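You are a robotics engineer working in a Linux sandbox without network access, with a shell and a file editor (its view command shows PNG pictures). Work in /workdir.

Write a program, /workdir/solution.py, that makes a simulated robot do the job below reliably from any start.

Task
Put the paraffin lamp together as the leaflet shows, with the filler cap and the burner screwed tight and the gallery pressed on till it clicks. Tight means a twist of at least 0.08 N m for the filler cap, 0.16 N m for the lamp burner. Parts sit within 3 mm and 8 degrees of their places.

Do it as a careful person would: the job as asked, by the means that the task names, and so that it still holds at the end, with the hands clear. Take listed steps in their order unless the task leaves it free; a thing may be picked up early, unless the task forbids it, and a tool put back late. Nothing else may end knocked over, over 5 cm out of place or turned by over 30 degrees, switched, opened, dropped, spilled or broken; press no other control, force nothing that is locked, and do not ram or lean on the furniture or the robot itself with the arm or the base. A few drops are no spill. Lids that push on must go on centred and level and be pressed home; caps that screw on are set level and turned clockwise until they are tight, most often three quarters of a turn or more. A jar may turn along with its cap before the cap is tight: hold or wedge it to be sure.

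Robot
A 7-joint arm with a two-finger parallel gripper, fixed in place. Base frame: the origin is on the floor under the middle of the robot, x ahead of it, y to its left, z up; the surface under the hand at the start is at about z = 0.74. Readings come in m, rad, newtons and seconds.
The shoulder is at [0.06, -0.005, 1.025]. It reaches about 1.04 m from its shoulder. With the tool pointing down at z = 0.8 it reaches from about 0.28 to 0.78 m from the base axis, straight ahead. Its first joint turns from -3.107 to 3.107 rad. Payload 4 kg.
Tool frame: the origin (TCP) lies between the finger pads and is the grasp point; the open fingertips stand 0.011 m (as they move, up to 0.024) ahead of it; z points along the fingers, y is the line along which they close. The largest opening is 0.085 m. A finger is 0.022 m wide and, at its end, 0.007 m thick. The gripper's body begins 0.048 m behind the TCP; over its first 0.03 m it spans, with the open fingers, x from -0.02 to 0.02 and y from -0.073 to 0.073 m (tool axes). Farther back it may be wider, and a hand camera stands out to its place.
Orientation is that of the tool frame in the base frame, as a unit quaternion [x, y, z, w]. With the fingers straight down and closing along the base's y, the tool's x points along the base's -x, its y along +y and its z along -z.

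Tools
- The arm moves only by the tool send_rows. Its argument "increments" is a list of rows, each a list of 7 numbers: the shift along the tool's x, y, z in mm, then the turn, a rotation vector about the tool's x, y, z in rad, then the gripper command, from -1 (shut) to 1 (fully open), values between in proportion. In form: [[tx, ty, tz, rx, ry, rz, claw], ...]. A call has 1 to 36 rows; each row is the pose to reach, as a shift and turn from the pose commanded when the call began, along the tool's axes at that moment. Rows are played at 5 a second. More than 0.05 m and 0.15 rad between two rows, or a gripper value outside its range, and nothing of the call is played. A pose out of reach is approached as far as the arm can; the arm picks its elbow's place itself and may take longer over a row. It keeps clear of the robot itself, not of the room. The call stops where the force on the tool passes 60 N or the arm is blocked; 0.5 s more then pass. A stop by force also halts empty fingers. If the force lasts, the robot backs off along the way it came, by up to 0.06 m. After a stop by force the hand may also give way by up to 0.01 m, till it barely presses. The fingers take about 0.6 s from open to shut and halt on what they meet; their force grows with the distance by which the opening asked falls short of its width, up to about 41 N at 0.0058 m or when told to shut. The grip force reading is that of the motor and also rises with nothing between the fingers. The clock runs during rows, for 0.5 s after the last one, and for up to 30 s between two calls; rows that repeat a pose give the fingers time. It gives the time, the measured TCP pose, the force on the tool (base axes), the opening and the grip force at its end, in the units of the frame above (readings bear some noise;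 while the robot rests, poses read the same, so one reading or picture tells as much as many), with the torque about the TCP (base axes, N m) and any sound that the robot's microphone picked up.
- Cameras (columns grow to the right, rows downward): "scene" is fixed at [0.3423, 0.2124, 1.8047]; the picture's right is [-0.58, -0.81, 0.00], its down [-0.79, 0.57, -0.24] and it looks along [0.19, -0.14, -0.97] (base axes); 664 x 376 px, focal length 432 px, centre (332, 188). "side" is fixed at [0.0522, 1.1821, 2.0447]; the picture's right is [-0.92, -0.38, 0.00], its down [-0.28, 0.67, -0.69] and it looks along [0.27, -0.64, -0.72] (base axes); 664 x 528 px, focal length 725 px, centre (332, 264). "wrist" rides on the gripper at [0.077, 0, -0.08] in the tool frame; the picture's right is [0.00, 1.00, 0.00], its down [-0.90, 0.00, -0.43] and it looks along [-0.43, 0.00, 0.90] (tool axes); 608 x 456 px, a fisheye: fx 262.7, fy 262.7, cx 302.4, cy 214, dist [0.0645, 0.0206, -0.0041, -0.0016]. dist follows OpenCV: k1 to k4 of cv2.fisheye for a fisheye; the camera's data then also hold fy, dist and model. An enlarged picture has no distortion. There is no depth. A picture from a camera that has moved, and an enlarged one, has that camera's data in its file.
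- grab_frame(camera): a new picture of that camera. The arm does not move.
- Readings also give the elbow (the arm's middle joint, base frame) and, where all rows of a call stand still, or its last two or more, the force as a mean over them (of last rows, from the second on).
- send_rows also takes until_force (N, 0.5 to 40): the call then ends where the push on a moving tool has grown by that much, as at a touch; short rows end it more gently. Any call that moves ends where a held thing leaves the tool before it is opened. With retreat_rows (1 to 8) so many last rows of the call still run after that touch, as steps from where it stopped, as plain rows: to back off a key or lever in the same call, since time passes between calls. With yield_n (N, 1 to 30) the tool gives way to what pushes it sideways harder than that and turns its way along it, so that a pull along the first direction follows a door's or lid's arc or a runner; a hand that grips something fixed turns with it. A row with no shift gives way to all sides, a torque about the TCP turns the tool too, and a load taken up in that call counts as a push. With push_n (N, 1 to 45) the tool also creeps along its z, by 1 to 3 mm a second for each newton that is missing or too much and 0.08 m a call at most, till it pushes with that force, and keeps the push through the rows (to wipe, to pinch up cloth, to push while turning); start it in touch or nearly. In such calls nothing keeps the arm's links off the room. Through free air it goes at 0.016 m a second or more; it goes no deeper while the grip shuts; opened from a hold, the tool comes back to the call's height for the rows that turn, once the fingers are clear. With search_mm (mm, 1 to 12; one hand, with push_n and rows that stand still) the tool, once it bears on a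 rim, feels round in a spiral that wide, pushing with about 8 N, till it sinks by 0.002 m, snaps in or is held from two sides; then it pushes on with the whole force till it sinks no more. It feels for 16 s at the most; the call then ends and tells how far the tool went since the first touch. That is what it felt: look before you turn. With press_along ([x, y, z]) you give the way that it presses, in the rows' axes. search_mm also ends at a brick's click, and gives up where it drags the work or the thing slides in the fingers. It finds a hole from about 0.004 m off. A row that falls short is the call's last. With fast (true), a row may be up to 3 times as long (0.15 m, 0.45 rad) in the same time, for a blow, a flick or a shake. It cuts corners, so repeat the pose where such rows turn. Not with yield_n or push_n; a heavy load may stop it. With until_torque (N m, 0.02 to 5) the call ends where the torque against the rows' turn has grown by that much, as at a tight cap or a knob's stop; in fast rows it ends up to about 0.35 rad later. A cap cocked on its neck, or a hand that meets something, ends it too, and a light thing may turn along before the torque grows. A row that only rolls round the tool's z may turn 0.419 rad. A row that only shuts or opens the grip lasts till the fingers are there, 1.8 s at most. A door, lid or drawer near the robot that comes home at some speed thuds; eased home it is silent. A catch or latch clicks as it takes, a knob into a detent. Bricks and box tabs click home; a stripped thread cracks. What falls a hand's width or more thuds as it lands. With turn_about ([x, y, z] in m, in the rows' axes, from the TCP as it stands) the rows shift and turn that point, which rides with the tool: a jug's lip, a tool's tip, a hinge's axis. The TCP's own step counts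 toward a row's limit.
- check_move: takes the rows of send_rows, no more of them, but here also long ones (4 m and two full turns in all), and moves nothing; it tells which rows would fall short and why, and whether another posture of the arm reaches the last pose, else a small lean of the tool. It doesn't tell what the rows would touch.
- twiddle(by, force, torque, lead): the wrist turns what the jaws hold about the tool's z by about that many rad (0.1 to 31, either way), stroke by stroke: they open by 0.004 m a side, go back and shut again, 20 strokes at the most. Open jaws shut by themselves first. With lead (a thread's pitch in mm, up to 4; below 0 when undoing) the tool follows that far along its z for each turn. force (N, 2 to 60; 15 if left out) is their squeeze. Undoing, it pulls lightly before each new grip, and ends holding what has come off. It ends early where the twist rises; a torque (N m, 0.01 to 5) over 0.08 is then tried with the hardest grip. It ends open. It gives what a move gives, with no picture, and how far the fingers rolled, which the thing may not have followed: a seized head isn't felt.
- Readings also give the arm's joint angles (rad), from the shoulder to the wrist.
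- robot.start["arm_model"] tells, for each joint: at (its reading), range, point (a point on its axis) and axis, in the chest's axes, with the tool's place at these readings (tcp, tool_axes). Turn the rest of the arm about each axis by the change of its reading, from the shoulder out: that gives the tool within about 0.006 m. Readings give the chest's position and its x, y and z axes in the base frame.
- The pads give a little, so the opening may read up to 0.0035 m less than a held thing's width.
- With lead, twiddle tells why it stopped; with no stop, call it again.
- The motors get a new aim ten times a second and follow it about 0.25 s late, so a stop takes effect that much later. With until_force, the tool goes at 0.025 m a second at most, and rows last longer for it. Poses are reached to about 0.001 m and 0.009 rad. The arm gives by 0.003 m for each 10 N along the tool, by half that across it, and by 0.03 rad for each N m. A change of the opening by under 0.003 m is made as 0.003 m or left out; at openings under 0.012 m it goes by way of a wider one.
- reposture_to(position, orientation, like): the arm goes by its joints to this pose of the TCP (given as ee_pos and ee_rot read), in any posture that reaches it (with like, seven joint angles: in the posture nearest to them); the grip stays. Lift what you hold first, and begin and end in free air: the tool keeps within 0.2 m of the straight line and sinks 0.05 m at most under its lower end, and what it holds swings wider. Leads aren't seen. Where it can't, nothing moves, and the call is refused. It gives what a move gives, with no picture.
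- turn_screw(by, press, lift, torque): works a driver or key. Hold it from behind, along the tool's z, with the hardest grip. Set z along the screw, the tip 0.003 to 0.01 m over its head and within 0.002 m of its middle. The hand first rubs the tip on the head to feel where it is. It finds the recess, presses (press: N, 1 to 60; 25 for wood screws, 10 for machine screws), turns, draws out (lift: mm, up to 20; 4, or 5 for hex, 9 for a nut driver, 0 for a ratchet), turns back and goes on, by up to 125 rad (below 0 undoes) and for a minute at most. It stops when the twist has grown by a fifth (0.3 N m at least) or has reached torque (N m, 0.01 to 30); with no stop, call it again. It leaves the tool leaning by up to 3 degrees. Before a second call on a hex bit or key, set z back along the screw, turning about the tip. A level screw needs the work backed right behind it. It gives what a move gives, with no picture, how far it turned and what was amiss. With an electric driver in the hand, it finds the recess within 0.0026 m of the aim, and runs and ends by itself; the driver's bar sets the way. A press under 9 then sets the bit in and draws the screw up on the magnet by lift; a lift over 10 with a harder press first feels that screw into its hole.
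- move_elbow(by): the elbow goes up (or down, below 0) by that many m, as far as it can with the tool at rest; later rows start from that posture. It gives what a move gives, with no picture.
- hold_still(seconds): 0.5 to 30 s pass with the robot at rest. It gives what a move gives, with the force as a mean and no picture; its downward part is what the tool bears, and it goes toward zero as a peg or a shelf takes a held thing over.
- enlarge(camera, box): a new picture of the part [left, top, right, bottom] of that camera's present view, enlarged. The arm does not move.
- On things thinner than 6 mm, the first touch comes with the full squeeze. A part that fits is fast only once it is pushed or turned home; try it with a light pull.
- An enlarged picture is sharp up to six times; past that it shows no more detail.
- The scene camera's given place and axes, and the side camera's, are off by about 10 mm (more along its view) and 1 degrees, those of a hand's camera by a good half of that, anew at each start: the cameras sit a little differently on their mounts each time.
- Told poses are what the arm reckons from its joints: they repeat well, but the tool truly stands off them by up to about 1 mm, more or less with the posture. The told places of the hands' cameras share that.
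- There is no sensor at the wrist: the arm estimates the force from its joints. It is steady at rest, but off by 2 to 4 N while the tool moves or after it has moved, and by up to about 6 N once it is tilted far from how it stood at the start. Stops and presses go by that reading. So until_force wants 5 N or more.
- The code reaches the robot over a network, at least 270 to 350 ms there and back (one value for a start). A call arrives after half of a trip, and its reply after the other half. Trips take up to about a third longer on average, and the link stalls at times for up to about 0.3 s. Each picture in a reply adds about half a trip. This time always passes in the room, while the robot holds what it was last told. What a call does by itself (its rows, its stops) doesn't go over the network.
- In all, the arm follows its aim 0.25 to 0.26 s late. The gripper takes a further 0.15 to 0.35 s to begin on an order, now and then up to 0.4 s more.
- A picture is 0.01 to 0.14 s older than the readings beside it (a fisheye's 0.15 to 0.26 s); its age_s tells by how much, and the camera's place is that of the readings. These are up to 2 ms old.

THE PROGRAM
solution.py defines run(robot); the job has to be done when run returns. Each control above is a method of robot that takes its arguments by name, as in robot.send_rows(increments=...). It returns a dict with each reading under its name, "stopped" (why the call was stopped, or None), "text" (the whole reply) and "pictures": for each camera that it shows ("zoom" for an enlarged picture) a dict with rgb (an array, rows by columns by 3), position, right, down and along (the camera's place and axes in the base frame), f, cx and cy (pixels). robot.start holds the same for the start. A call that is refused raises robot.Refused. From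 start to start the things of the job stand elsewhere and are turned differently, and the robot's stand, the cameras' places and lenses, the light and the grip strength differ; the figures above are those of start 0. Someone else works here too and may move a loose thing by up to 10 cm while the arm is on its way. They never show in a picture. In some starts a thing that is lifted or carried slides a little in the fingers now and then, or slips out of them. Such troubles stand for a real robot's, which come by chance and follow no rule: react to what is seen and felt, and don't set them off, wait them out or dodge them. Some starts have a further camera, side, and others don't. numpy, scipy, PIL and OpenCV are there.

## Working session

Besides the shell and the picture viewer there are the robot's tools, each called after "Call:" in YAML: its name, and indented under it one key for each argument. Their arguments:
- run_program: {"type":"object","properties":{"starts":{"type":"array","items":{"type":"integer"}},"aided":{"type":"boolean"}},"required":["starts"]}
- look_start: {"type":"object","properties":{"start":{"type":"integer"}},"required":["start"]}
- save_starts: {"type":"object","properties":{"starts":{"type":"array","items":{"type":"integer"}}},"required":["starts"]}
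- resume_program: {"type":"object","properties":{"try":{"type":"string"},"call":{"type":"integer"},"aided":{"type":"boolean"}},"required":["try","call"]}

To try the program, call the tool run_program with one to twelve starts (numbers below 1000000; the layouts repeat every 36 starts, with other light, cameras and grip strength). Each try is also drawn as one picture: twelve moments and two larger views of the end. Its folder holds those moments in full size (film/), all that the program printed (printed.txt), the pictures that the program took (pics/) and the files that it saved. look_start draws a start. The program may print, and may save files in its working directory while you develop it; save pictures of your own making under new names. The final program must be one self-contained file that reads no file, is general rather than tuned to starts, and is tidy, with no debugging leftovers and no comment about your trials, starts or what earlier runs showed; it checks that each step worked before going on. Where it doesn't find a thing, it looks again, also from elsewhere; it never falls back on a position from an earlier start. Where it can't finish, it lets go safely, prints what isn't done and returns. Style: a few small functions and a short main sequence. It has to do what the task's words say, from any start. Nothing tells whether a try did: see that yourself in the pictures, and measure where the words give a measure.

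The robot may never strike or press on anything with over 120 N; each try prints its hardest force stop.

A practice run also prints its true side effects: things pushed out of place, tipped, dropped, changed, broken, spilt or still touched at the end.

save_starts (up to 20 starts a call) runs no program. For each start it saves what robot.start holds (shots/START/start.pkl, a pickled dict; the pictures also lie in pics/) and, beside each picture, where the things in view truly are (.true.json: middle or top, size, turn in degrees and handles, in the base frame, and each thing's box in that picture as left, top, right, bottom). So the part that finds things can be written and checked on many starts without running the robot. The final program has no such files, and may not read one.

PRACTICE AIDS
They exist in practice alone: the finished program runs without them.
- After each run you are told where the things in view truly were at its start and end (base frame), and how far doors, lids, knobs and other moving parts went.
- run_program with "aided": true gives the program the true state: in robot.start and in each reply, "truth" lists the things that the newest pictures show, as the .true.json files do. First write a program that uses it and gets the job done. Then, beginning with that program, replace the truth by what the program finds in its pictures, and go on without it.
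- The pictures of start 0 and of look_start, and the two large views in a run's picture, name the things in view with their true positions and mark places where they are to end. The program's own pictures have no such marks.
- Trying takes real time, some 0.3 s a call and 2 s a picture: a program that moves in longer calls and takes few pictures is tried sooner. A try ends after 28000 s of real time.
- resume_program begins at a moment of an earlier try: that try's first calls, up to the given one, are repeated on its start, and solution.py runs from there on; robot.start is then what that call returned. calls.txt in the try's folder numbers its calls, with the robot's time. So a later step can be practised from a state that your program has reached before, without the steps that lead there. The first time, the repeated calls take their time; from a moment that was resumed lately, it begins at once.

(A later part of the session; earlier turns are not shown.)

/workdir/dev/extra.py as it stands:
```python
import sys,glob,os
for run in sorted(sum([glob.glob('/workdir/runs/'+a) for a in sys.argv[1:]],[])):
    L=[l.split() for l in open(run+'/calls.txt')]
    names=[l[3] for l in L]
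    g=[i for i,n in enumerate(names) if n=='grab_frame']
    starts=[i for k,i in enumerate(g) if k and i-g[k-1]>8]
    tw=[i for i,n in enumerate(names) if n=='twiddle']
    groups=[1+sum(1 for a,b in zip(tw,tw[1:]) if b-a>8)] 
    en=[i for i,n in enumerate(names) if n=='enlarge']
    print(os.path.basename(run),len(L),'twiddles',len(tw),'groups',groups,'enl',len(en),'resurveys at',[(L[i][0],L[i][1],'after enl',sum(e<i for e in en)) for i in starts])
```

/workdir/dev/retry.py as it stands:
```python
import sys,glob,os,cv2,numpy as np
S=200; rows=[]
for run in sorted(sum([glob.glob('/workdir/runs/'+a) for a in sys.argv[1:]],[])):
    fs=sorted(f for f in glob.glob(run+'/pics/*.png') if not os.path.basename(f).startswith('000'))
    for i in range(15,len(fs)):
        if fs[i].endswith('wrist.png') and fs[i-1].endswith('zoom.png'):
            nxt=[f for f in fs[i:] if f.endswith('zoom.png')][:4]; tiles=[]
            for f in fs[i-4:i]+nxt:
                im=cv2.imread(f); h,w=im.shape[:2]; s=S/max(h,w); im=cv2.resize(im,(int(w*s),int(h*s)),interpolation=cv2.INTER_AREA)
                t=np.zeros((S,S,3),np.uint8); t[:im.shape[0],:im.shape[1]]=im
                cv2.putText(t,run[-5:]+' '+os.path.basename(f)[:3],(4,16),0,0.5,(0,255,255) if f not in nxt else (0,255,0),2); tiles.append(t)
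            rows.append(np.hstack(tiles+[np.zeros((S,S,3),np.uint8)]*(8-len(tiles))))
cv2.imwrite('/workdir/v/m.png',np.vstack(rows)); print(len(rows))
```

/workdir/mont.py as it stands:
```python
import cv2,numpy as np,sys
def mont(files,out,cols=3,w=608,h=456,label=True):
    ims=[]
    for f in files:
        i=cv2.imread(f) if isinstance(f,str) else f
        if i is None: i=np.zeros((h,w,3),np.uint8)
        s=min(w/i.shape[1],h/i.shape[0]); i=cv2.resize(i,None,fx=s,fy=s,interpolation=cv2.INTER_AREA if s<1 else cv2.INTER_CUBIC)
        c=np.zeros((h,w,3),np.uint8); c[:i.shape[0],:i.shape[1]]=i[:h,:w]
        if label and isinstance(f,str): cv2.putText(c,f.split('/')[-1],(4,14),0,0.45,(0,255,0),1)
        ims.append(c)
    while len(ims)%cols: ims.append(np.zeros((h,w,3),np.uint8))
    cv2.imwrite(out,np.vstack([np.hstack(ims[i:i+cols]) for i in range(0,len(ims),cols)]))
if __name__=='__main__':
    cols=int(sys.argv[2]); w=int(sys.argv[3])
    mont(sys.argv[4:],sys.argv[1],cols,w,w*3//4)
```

```bash
cd /workdir && python3 dev/extra.py '083_*' '084_*' 2>&1 | cut -c1-200 | awk '$2>416'; python3 dev/retry.py '083_*' '084_*'; cmp solution.py dev/final13.py && echo same
```

```text
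083_start60060 424 twiddles 18 groups [2] enl 77 resurveys at []
083_start60063 468 twiddles 17 groups [2] enl 77 resurveys at [('79', '160.2', 'after enl', 9)]
083_start60065 480 twiddles 18 groups [2] enl 79 resurveys at [('272', '641.5', 'after enl', 41)]
083_start60068 477 twiddles 17 groups [2] enl 79 resurveys at [('270', '628.9', 'after enl', 41)]
083_start60070 429 twiddles 18 groups [2] enl 77 resurveys at []
084_start60073 470 twiddles 17 groups [2] enl 77 resurveys at [('261', '646.0', 'after enl', 39)]
084_start60074 472 twiddles 18 groups [2] enl 78 resurveys at [('337', '752.1', 'after enl', 55)]
084_start60076 479 twiddles 18 groups [2] enl 79 resurveys at [('371', '791.2', 'after enl', 63)]
084_start60077 531 twiddles 18 groups [2] enl 81 resurveys at [('263', '620.1', 'after enl', 39), ('394', '842.7', 'after enl', 58)]
084_start60079 467 twiddles 17 groups [2] enl 77 resurveys at [('79', '165.9', 'after enl', 9)]
084_start60080 477 twiddles 17 groups [2] enl 79 resurveys at [('369', '801.3', 'after enl', 63)]
084_start60082 467 twiddles 17 groups [2] enl 77 resurveys at [('391', '880.5', 'after enl', 68)]
11
same
```

View /workdir/v/m.png

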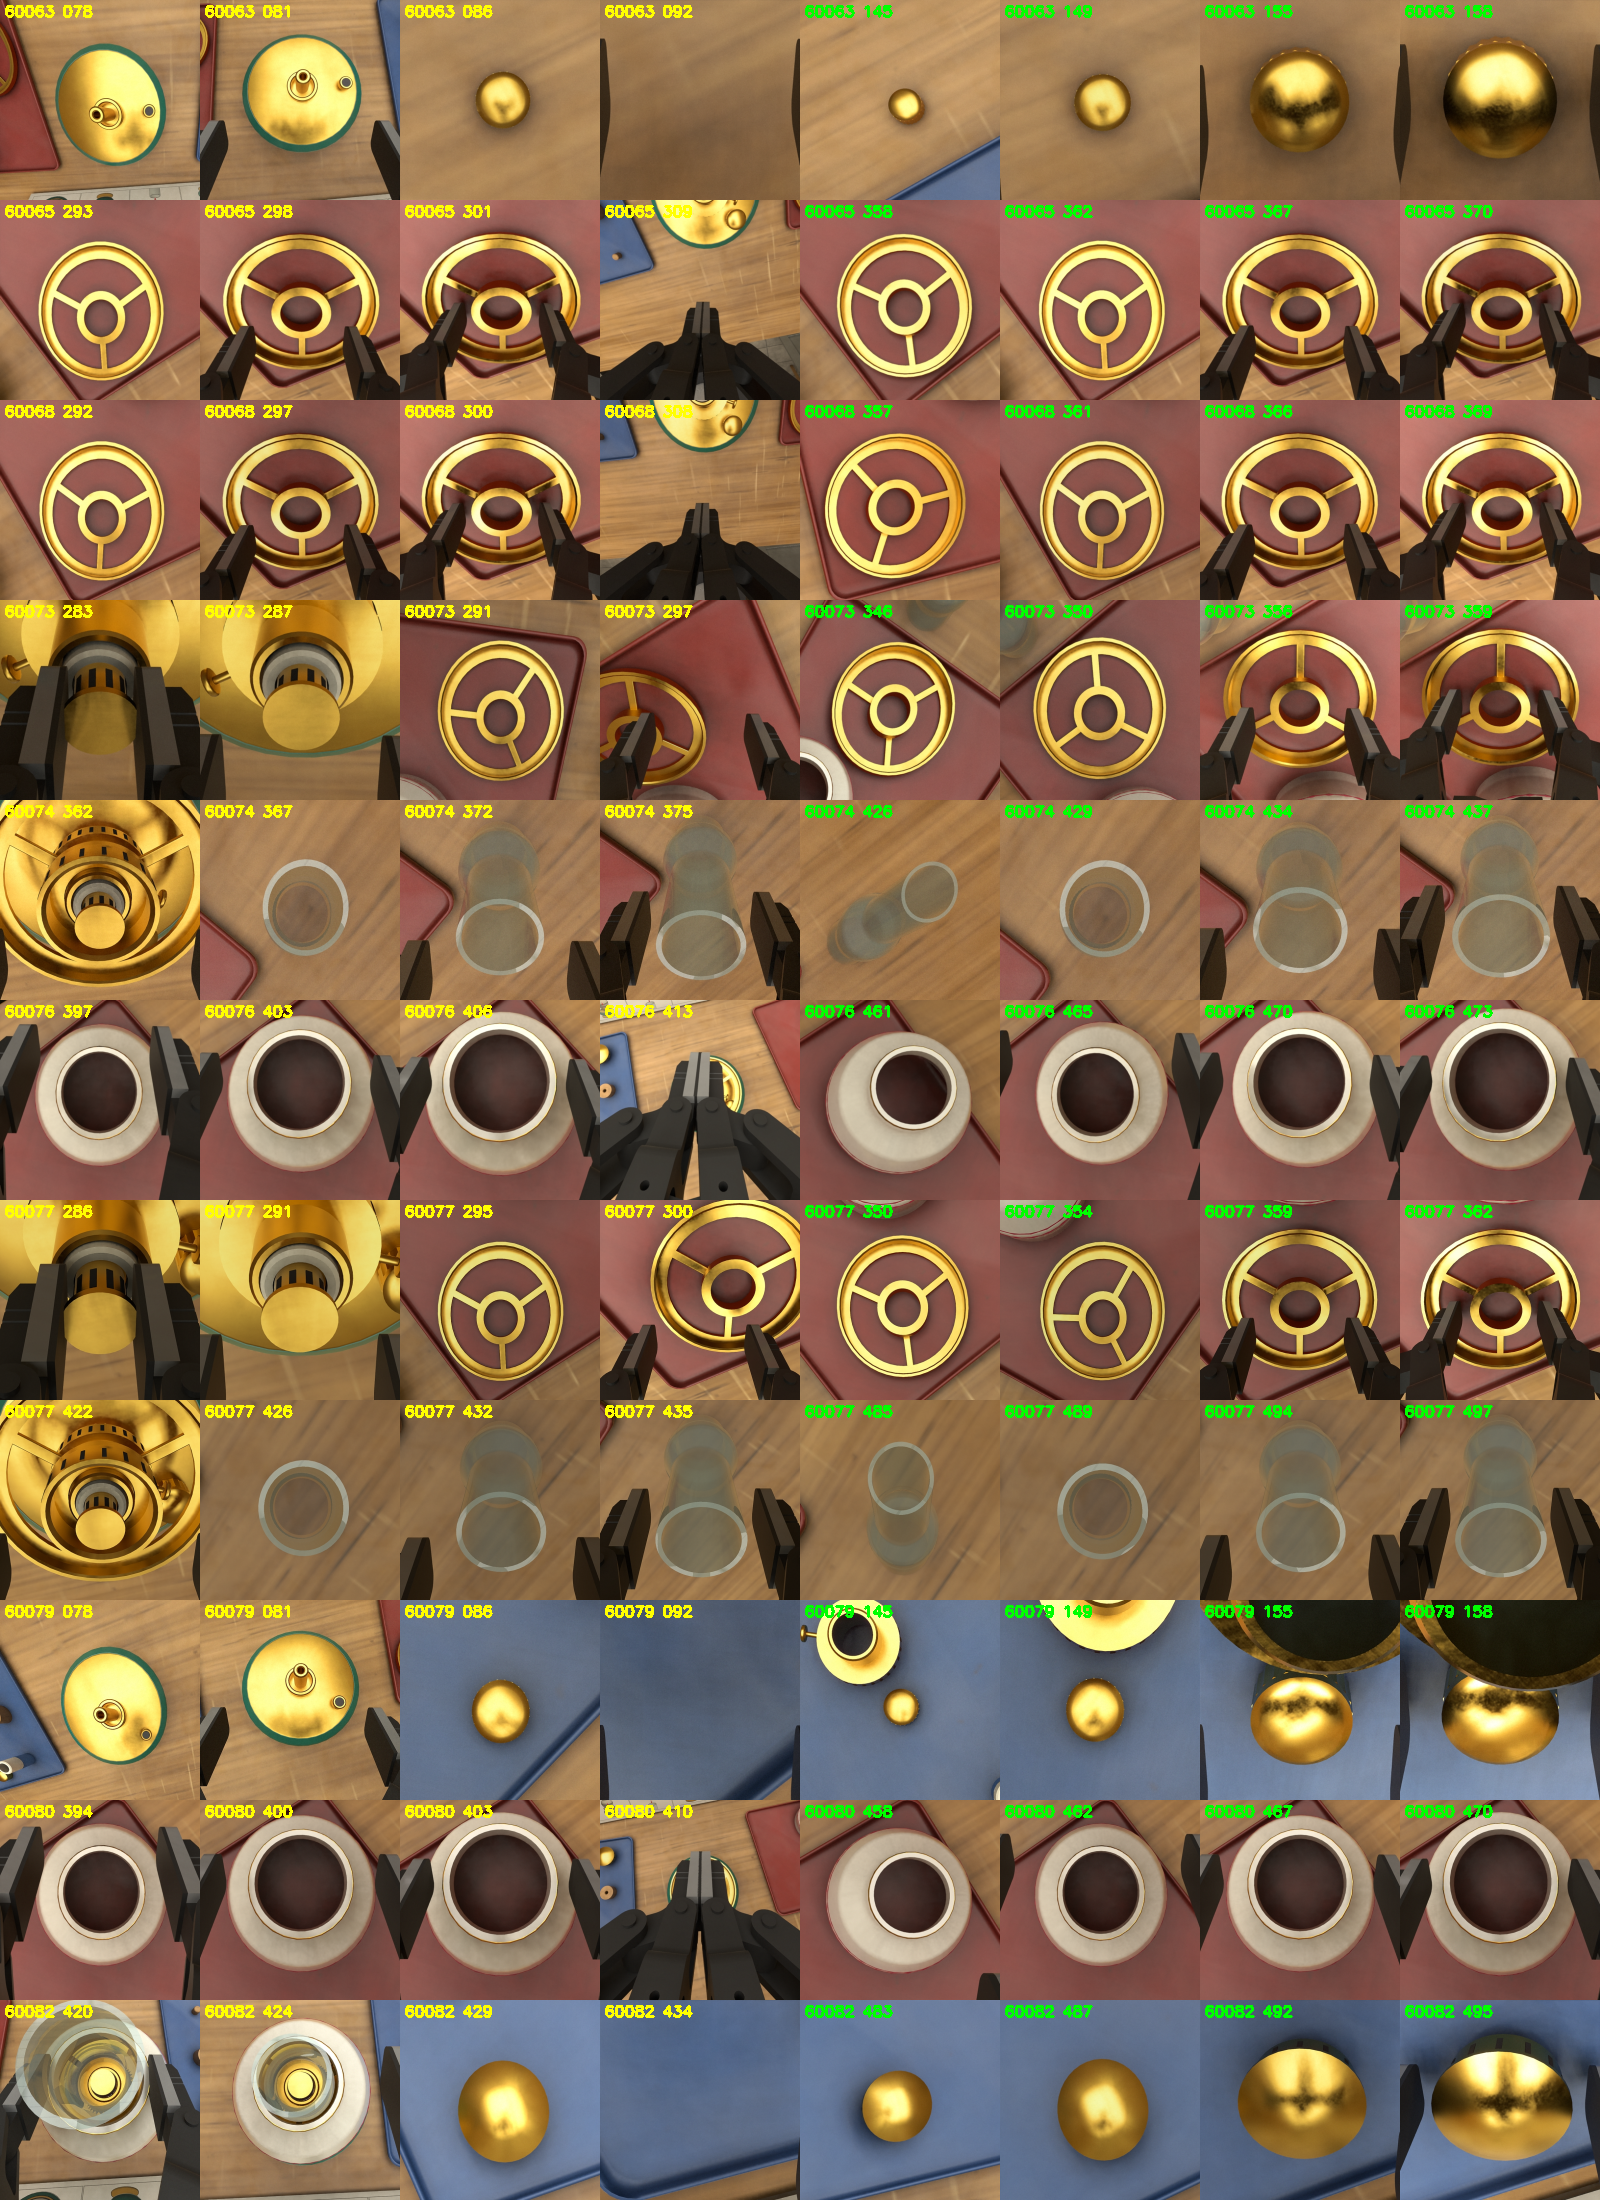

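```bash
cd /workdir && sed -n 326,338p runs/084_start60074/calls.txt | cut -c1-200; echo; sed -n 384,395p runs/084_start60077/calls.txt | cut -c1-200; echo; for r in 083_start60060 083_start60070 083_start60061; do python3 - <<EOF
L=[l.split() for l in open('runs/$r/calls.txt')]
en=[int(l[0]) for l in L if l[3]=='enlarge']
print('$r',[b-a for a,b in zip(en,en[1:])])
EOF
done; cat dev/mont.py
```

```text
326 735.5 s hold_still
327 735.9 s enlarge
328 739.0 s send_rows
329 740.4 s hold_still
330 740.8 s enlarge
331 743.0 s send_rows
332 744.4 s send_rows
333 745.9 s send_rows
334 747.8 s send_rows
335 750.3 s send_rows
336 751.6 s hold_still
337 752.1 s grab_frame
338 755.0 s send_rows

384 826.0 s enlarge
385 828.9 s send_rows
386 830.2 s hold_still
387 830.6 s enlarge
388 833.0 s send_rows
389 834.4 s send_rows
390 836.0 s send_rows
391 838.6 s send_rows
392 841.1 s send_rows
393 842.4 s hold_still
394 842.7 s grab_frame
395 845.5 s send_rows

083_start60060 [3, 3, 3, 3, 3, 3, 4, 5, 3, 7, 2, 6, 4, 30, 5, 5, 3, 7, 2, 6, 4, 5, 5, 3, 7, 2, 6, 4, 26, 5, 5, 3, 7, 2, 5, 4, 4, 5, 3, 6, 2, 6, 4, 5, 5, 3, 6, 2, 4, 4, 2, 5, 4, 10, 5, 5, 3, 6, 2, 6, 4, 4, 5, 3, 6, 2, 7, 4, 5, 5, 3, 6, 2, 2, 5, 4]
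083_start60070 [3, 3, 3, 3, 3, 3, 4, 5, 3, 7, 2, 5, 7, 2, 6, 4, 32, 5, 5, 3, 7, 2, 6, 4, 5, 5, 3, 7, 2, 6, 4, 26, 5, 5, 3, 7, 2, 5, 4, 4, 5, 3, 6, 2, 6, 4, 5, 5, 3, 6, 2, 5, 4, 10, 4, 5, 3, 6, 2, 6, 4, 4, 5, 3, 6, 2, 7, 4, 5, 5, 3, 6, 2, 2, 5, 4]
083_start60061 [3, 3, 3, 3, 3, 3, 4, 5, 3, 7, 2, 6, 4, 30, 5, 5, 3, 7, 2, 6, 4, 5, 5, 3, 7, 2, 6, 4, 27, 5, 5, 3, 7, 2, 5, 4, 4, 5, 3, 6, 2, 6, 4, 5, 5, 3, 6, 2, 5, 4, 10, 4, 5, 3, 6, 2, 6, 4, 4, 5, 3, 6, 2, 7, 4, 5, 5, 3, 6, 2, 2, 5, 4]
import sys,glob,cv2,numpy as np
run,a,b=sys.argv[1],int(sys.argv[2]),int(sys.argv[3]); cols=int(sys.argv[4]) if len(sys.argv)>4 else 6
S=int(sys.argv[5]) if len(sys.argv)>5 else 300
fs=sorted(glob.glob(f'/workdir/runs/{run}/pics/*zoom.png'))
tiles=[]
for i,f in enumerate(fs,1):
    if a<=i<=b:
        im=cv2.imread(f); h,w=im.shape[:2]; s=S/max(h,w); im=cv2.resize(im,(int(w*s),int(h*s)),interpolation=cv2.INTER_AREA)
        t=np.zeros((S,S,3),np.uint8); t[:im.shape[0],:im.shape[1]]=im
        cv2.putText(t,f'E{i} c{f.split("/")[-1][:3]}',(4,18),0,0.6,(0,255,255),2); tiles.append(t)
while len(tiles)%cols: tiles.append(np.zeros((S,S,3),np.uint8))
cv2.imwrite('/workdir/v/m.png',np.vstack([np.hstack(tiles[i:i+cols]) for i in range(0,len(tiles),cols)]))
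```

```bash
cd /workdir && python3 dev/mont.py 083_start60060 48 56 9 210 && cp v/m.png v/a.png && python3 dev/mont.py 083_start60070 10 18 9 210 && python3 -c "
import cv2,numpy as np
a=cv2.imread('v/a.png');b=cv2.imread('v/m.png');cv2.imwrite('v/m.png',np.vstack([a,b]))"
```

```text
(no output)
```

View /workdir/v/m.png

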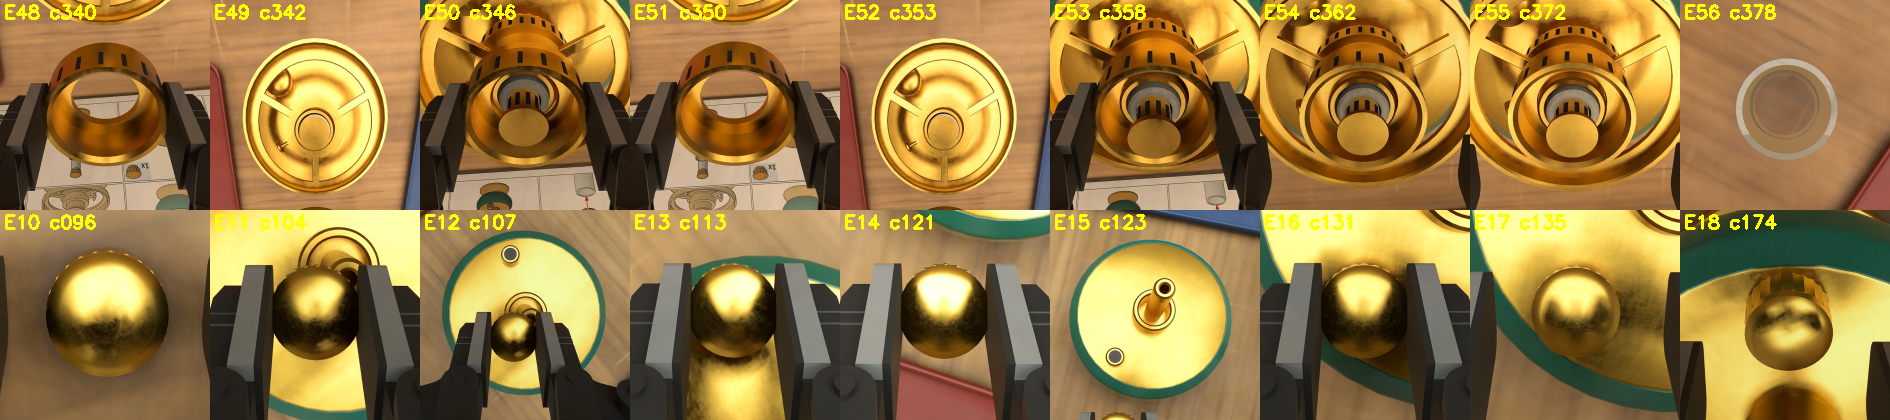

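View /workdir/runs/084_start60083/film.png

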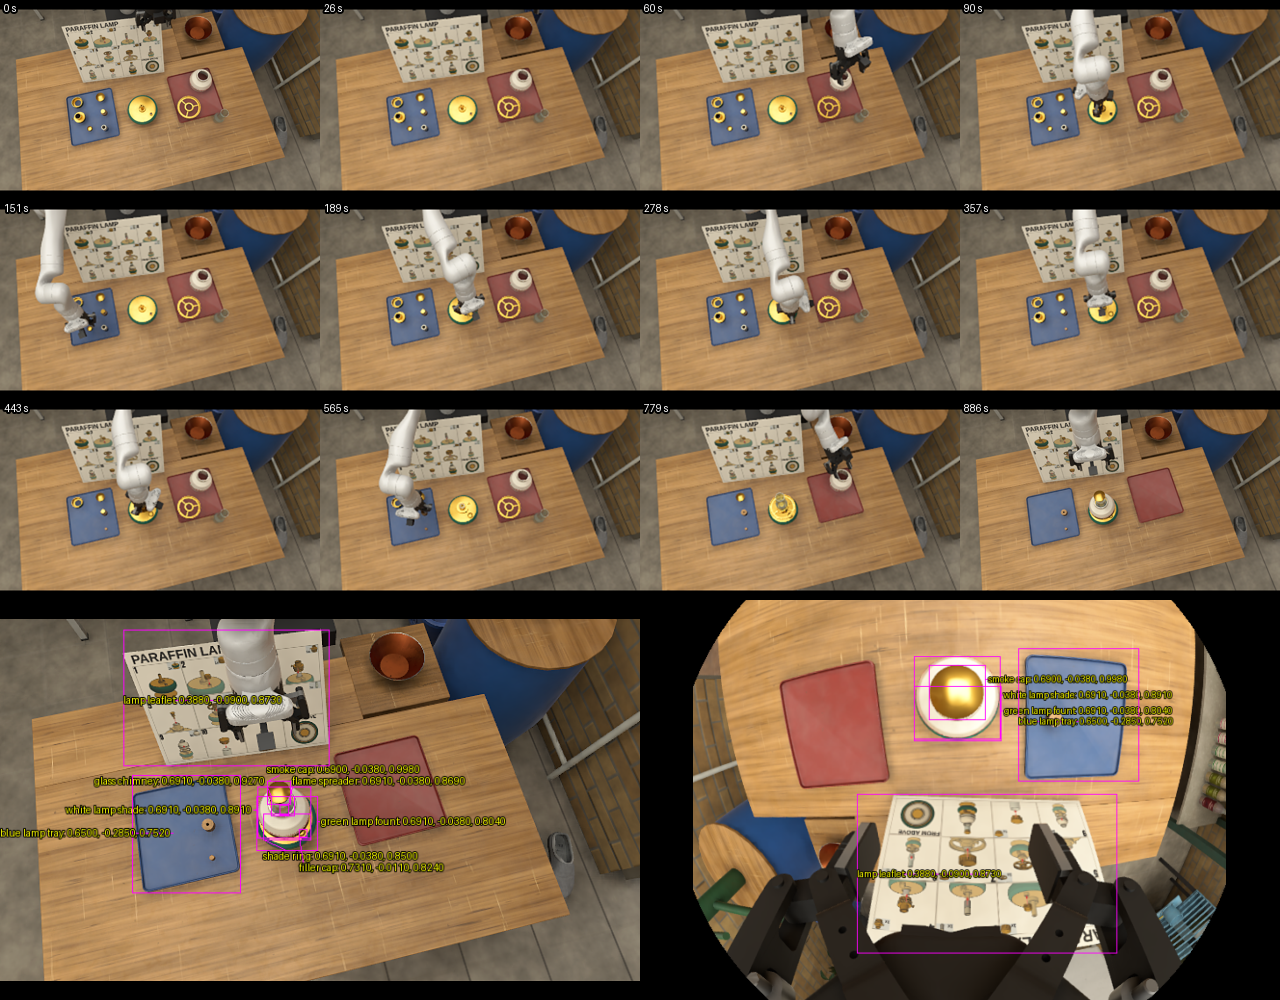

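```bash
cd /workdir && cmp solution.py runs/084_start60083/solution.py && echo "same file as in the last try"; grep -n -E 'DBG|open\(|truth|pickle|imwrite|imread|print\(|sleep' solution.py; grep -n '#' solution.py | cut -c1-170; python3 -m pyflakes solution.py 2>&1 | head -3
```

```text
same file as in the last try
804:        print("The robot refused a move:", refusal)
808:    print("Not done: " + ", ".join(missing) if missing else "The lamp is assembled.")
23:PLAIN, SURE, LIKELY = 0.65, 0.5, 0.35  # shares of a part's outline that a picture has to show
24:PITCH = 2.5  # of both threads, mm
25:BRISK, GENTLE = 0.04, 0.0025  # lengths of a row; a brisk pull on a part that sits on the lamp drags the lamp along
26:TURNS = np.arange(-2.4, 2.41, 0.2)  # the hand's yaws, counted from the line out from the shoulder
27:# Rows of places to view the table from: distance from the shoulder, lean, yaws.
34:    profile: list  # corners (radius, height) of its section
35:    marks: list  # rims (radius, height) that show from above
36:    width: float = 0  # where it is gripped
37:    depth: float = 0  # how far below its top the fingertips go
38:    seat: float = 0  # height of its foot in the finished lamp
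39:    loose: float = 0  # how much higher it rests before it is screwed or pressed home
40:    torque: float = 0  # least twist, N m
41:    lean: float = 0  # least lean of the hand, rad
62:PARTS = [CAP, WICK, BURNER, SPREADER, RING, GALLERY, CHIMNEY, SHADE, SMOKE]  # in the leaflet's order
65:# ---------------------------------------------------------------- geometry
139:# ---------------------------------------------------------------- vision
314:# ---------------------------------------------------------------- arm
451:# ---------------------------------------------------------------- the job
460:        self.gripped = self.held = None  # in the tool's frame: as it was taken, and as it was last seen
497:    # ------------------------------------------------------------ finding things
591:    # ------------------------------------------------------------ handling parts
639:        self.held.foot[1] = 0  # the jaws centre what they grip
748:            # Pressing down keeps the fount from turning along. A weak grip creeps, so it has to roll farther.
python3.13: No module named pyflakes
```

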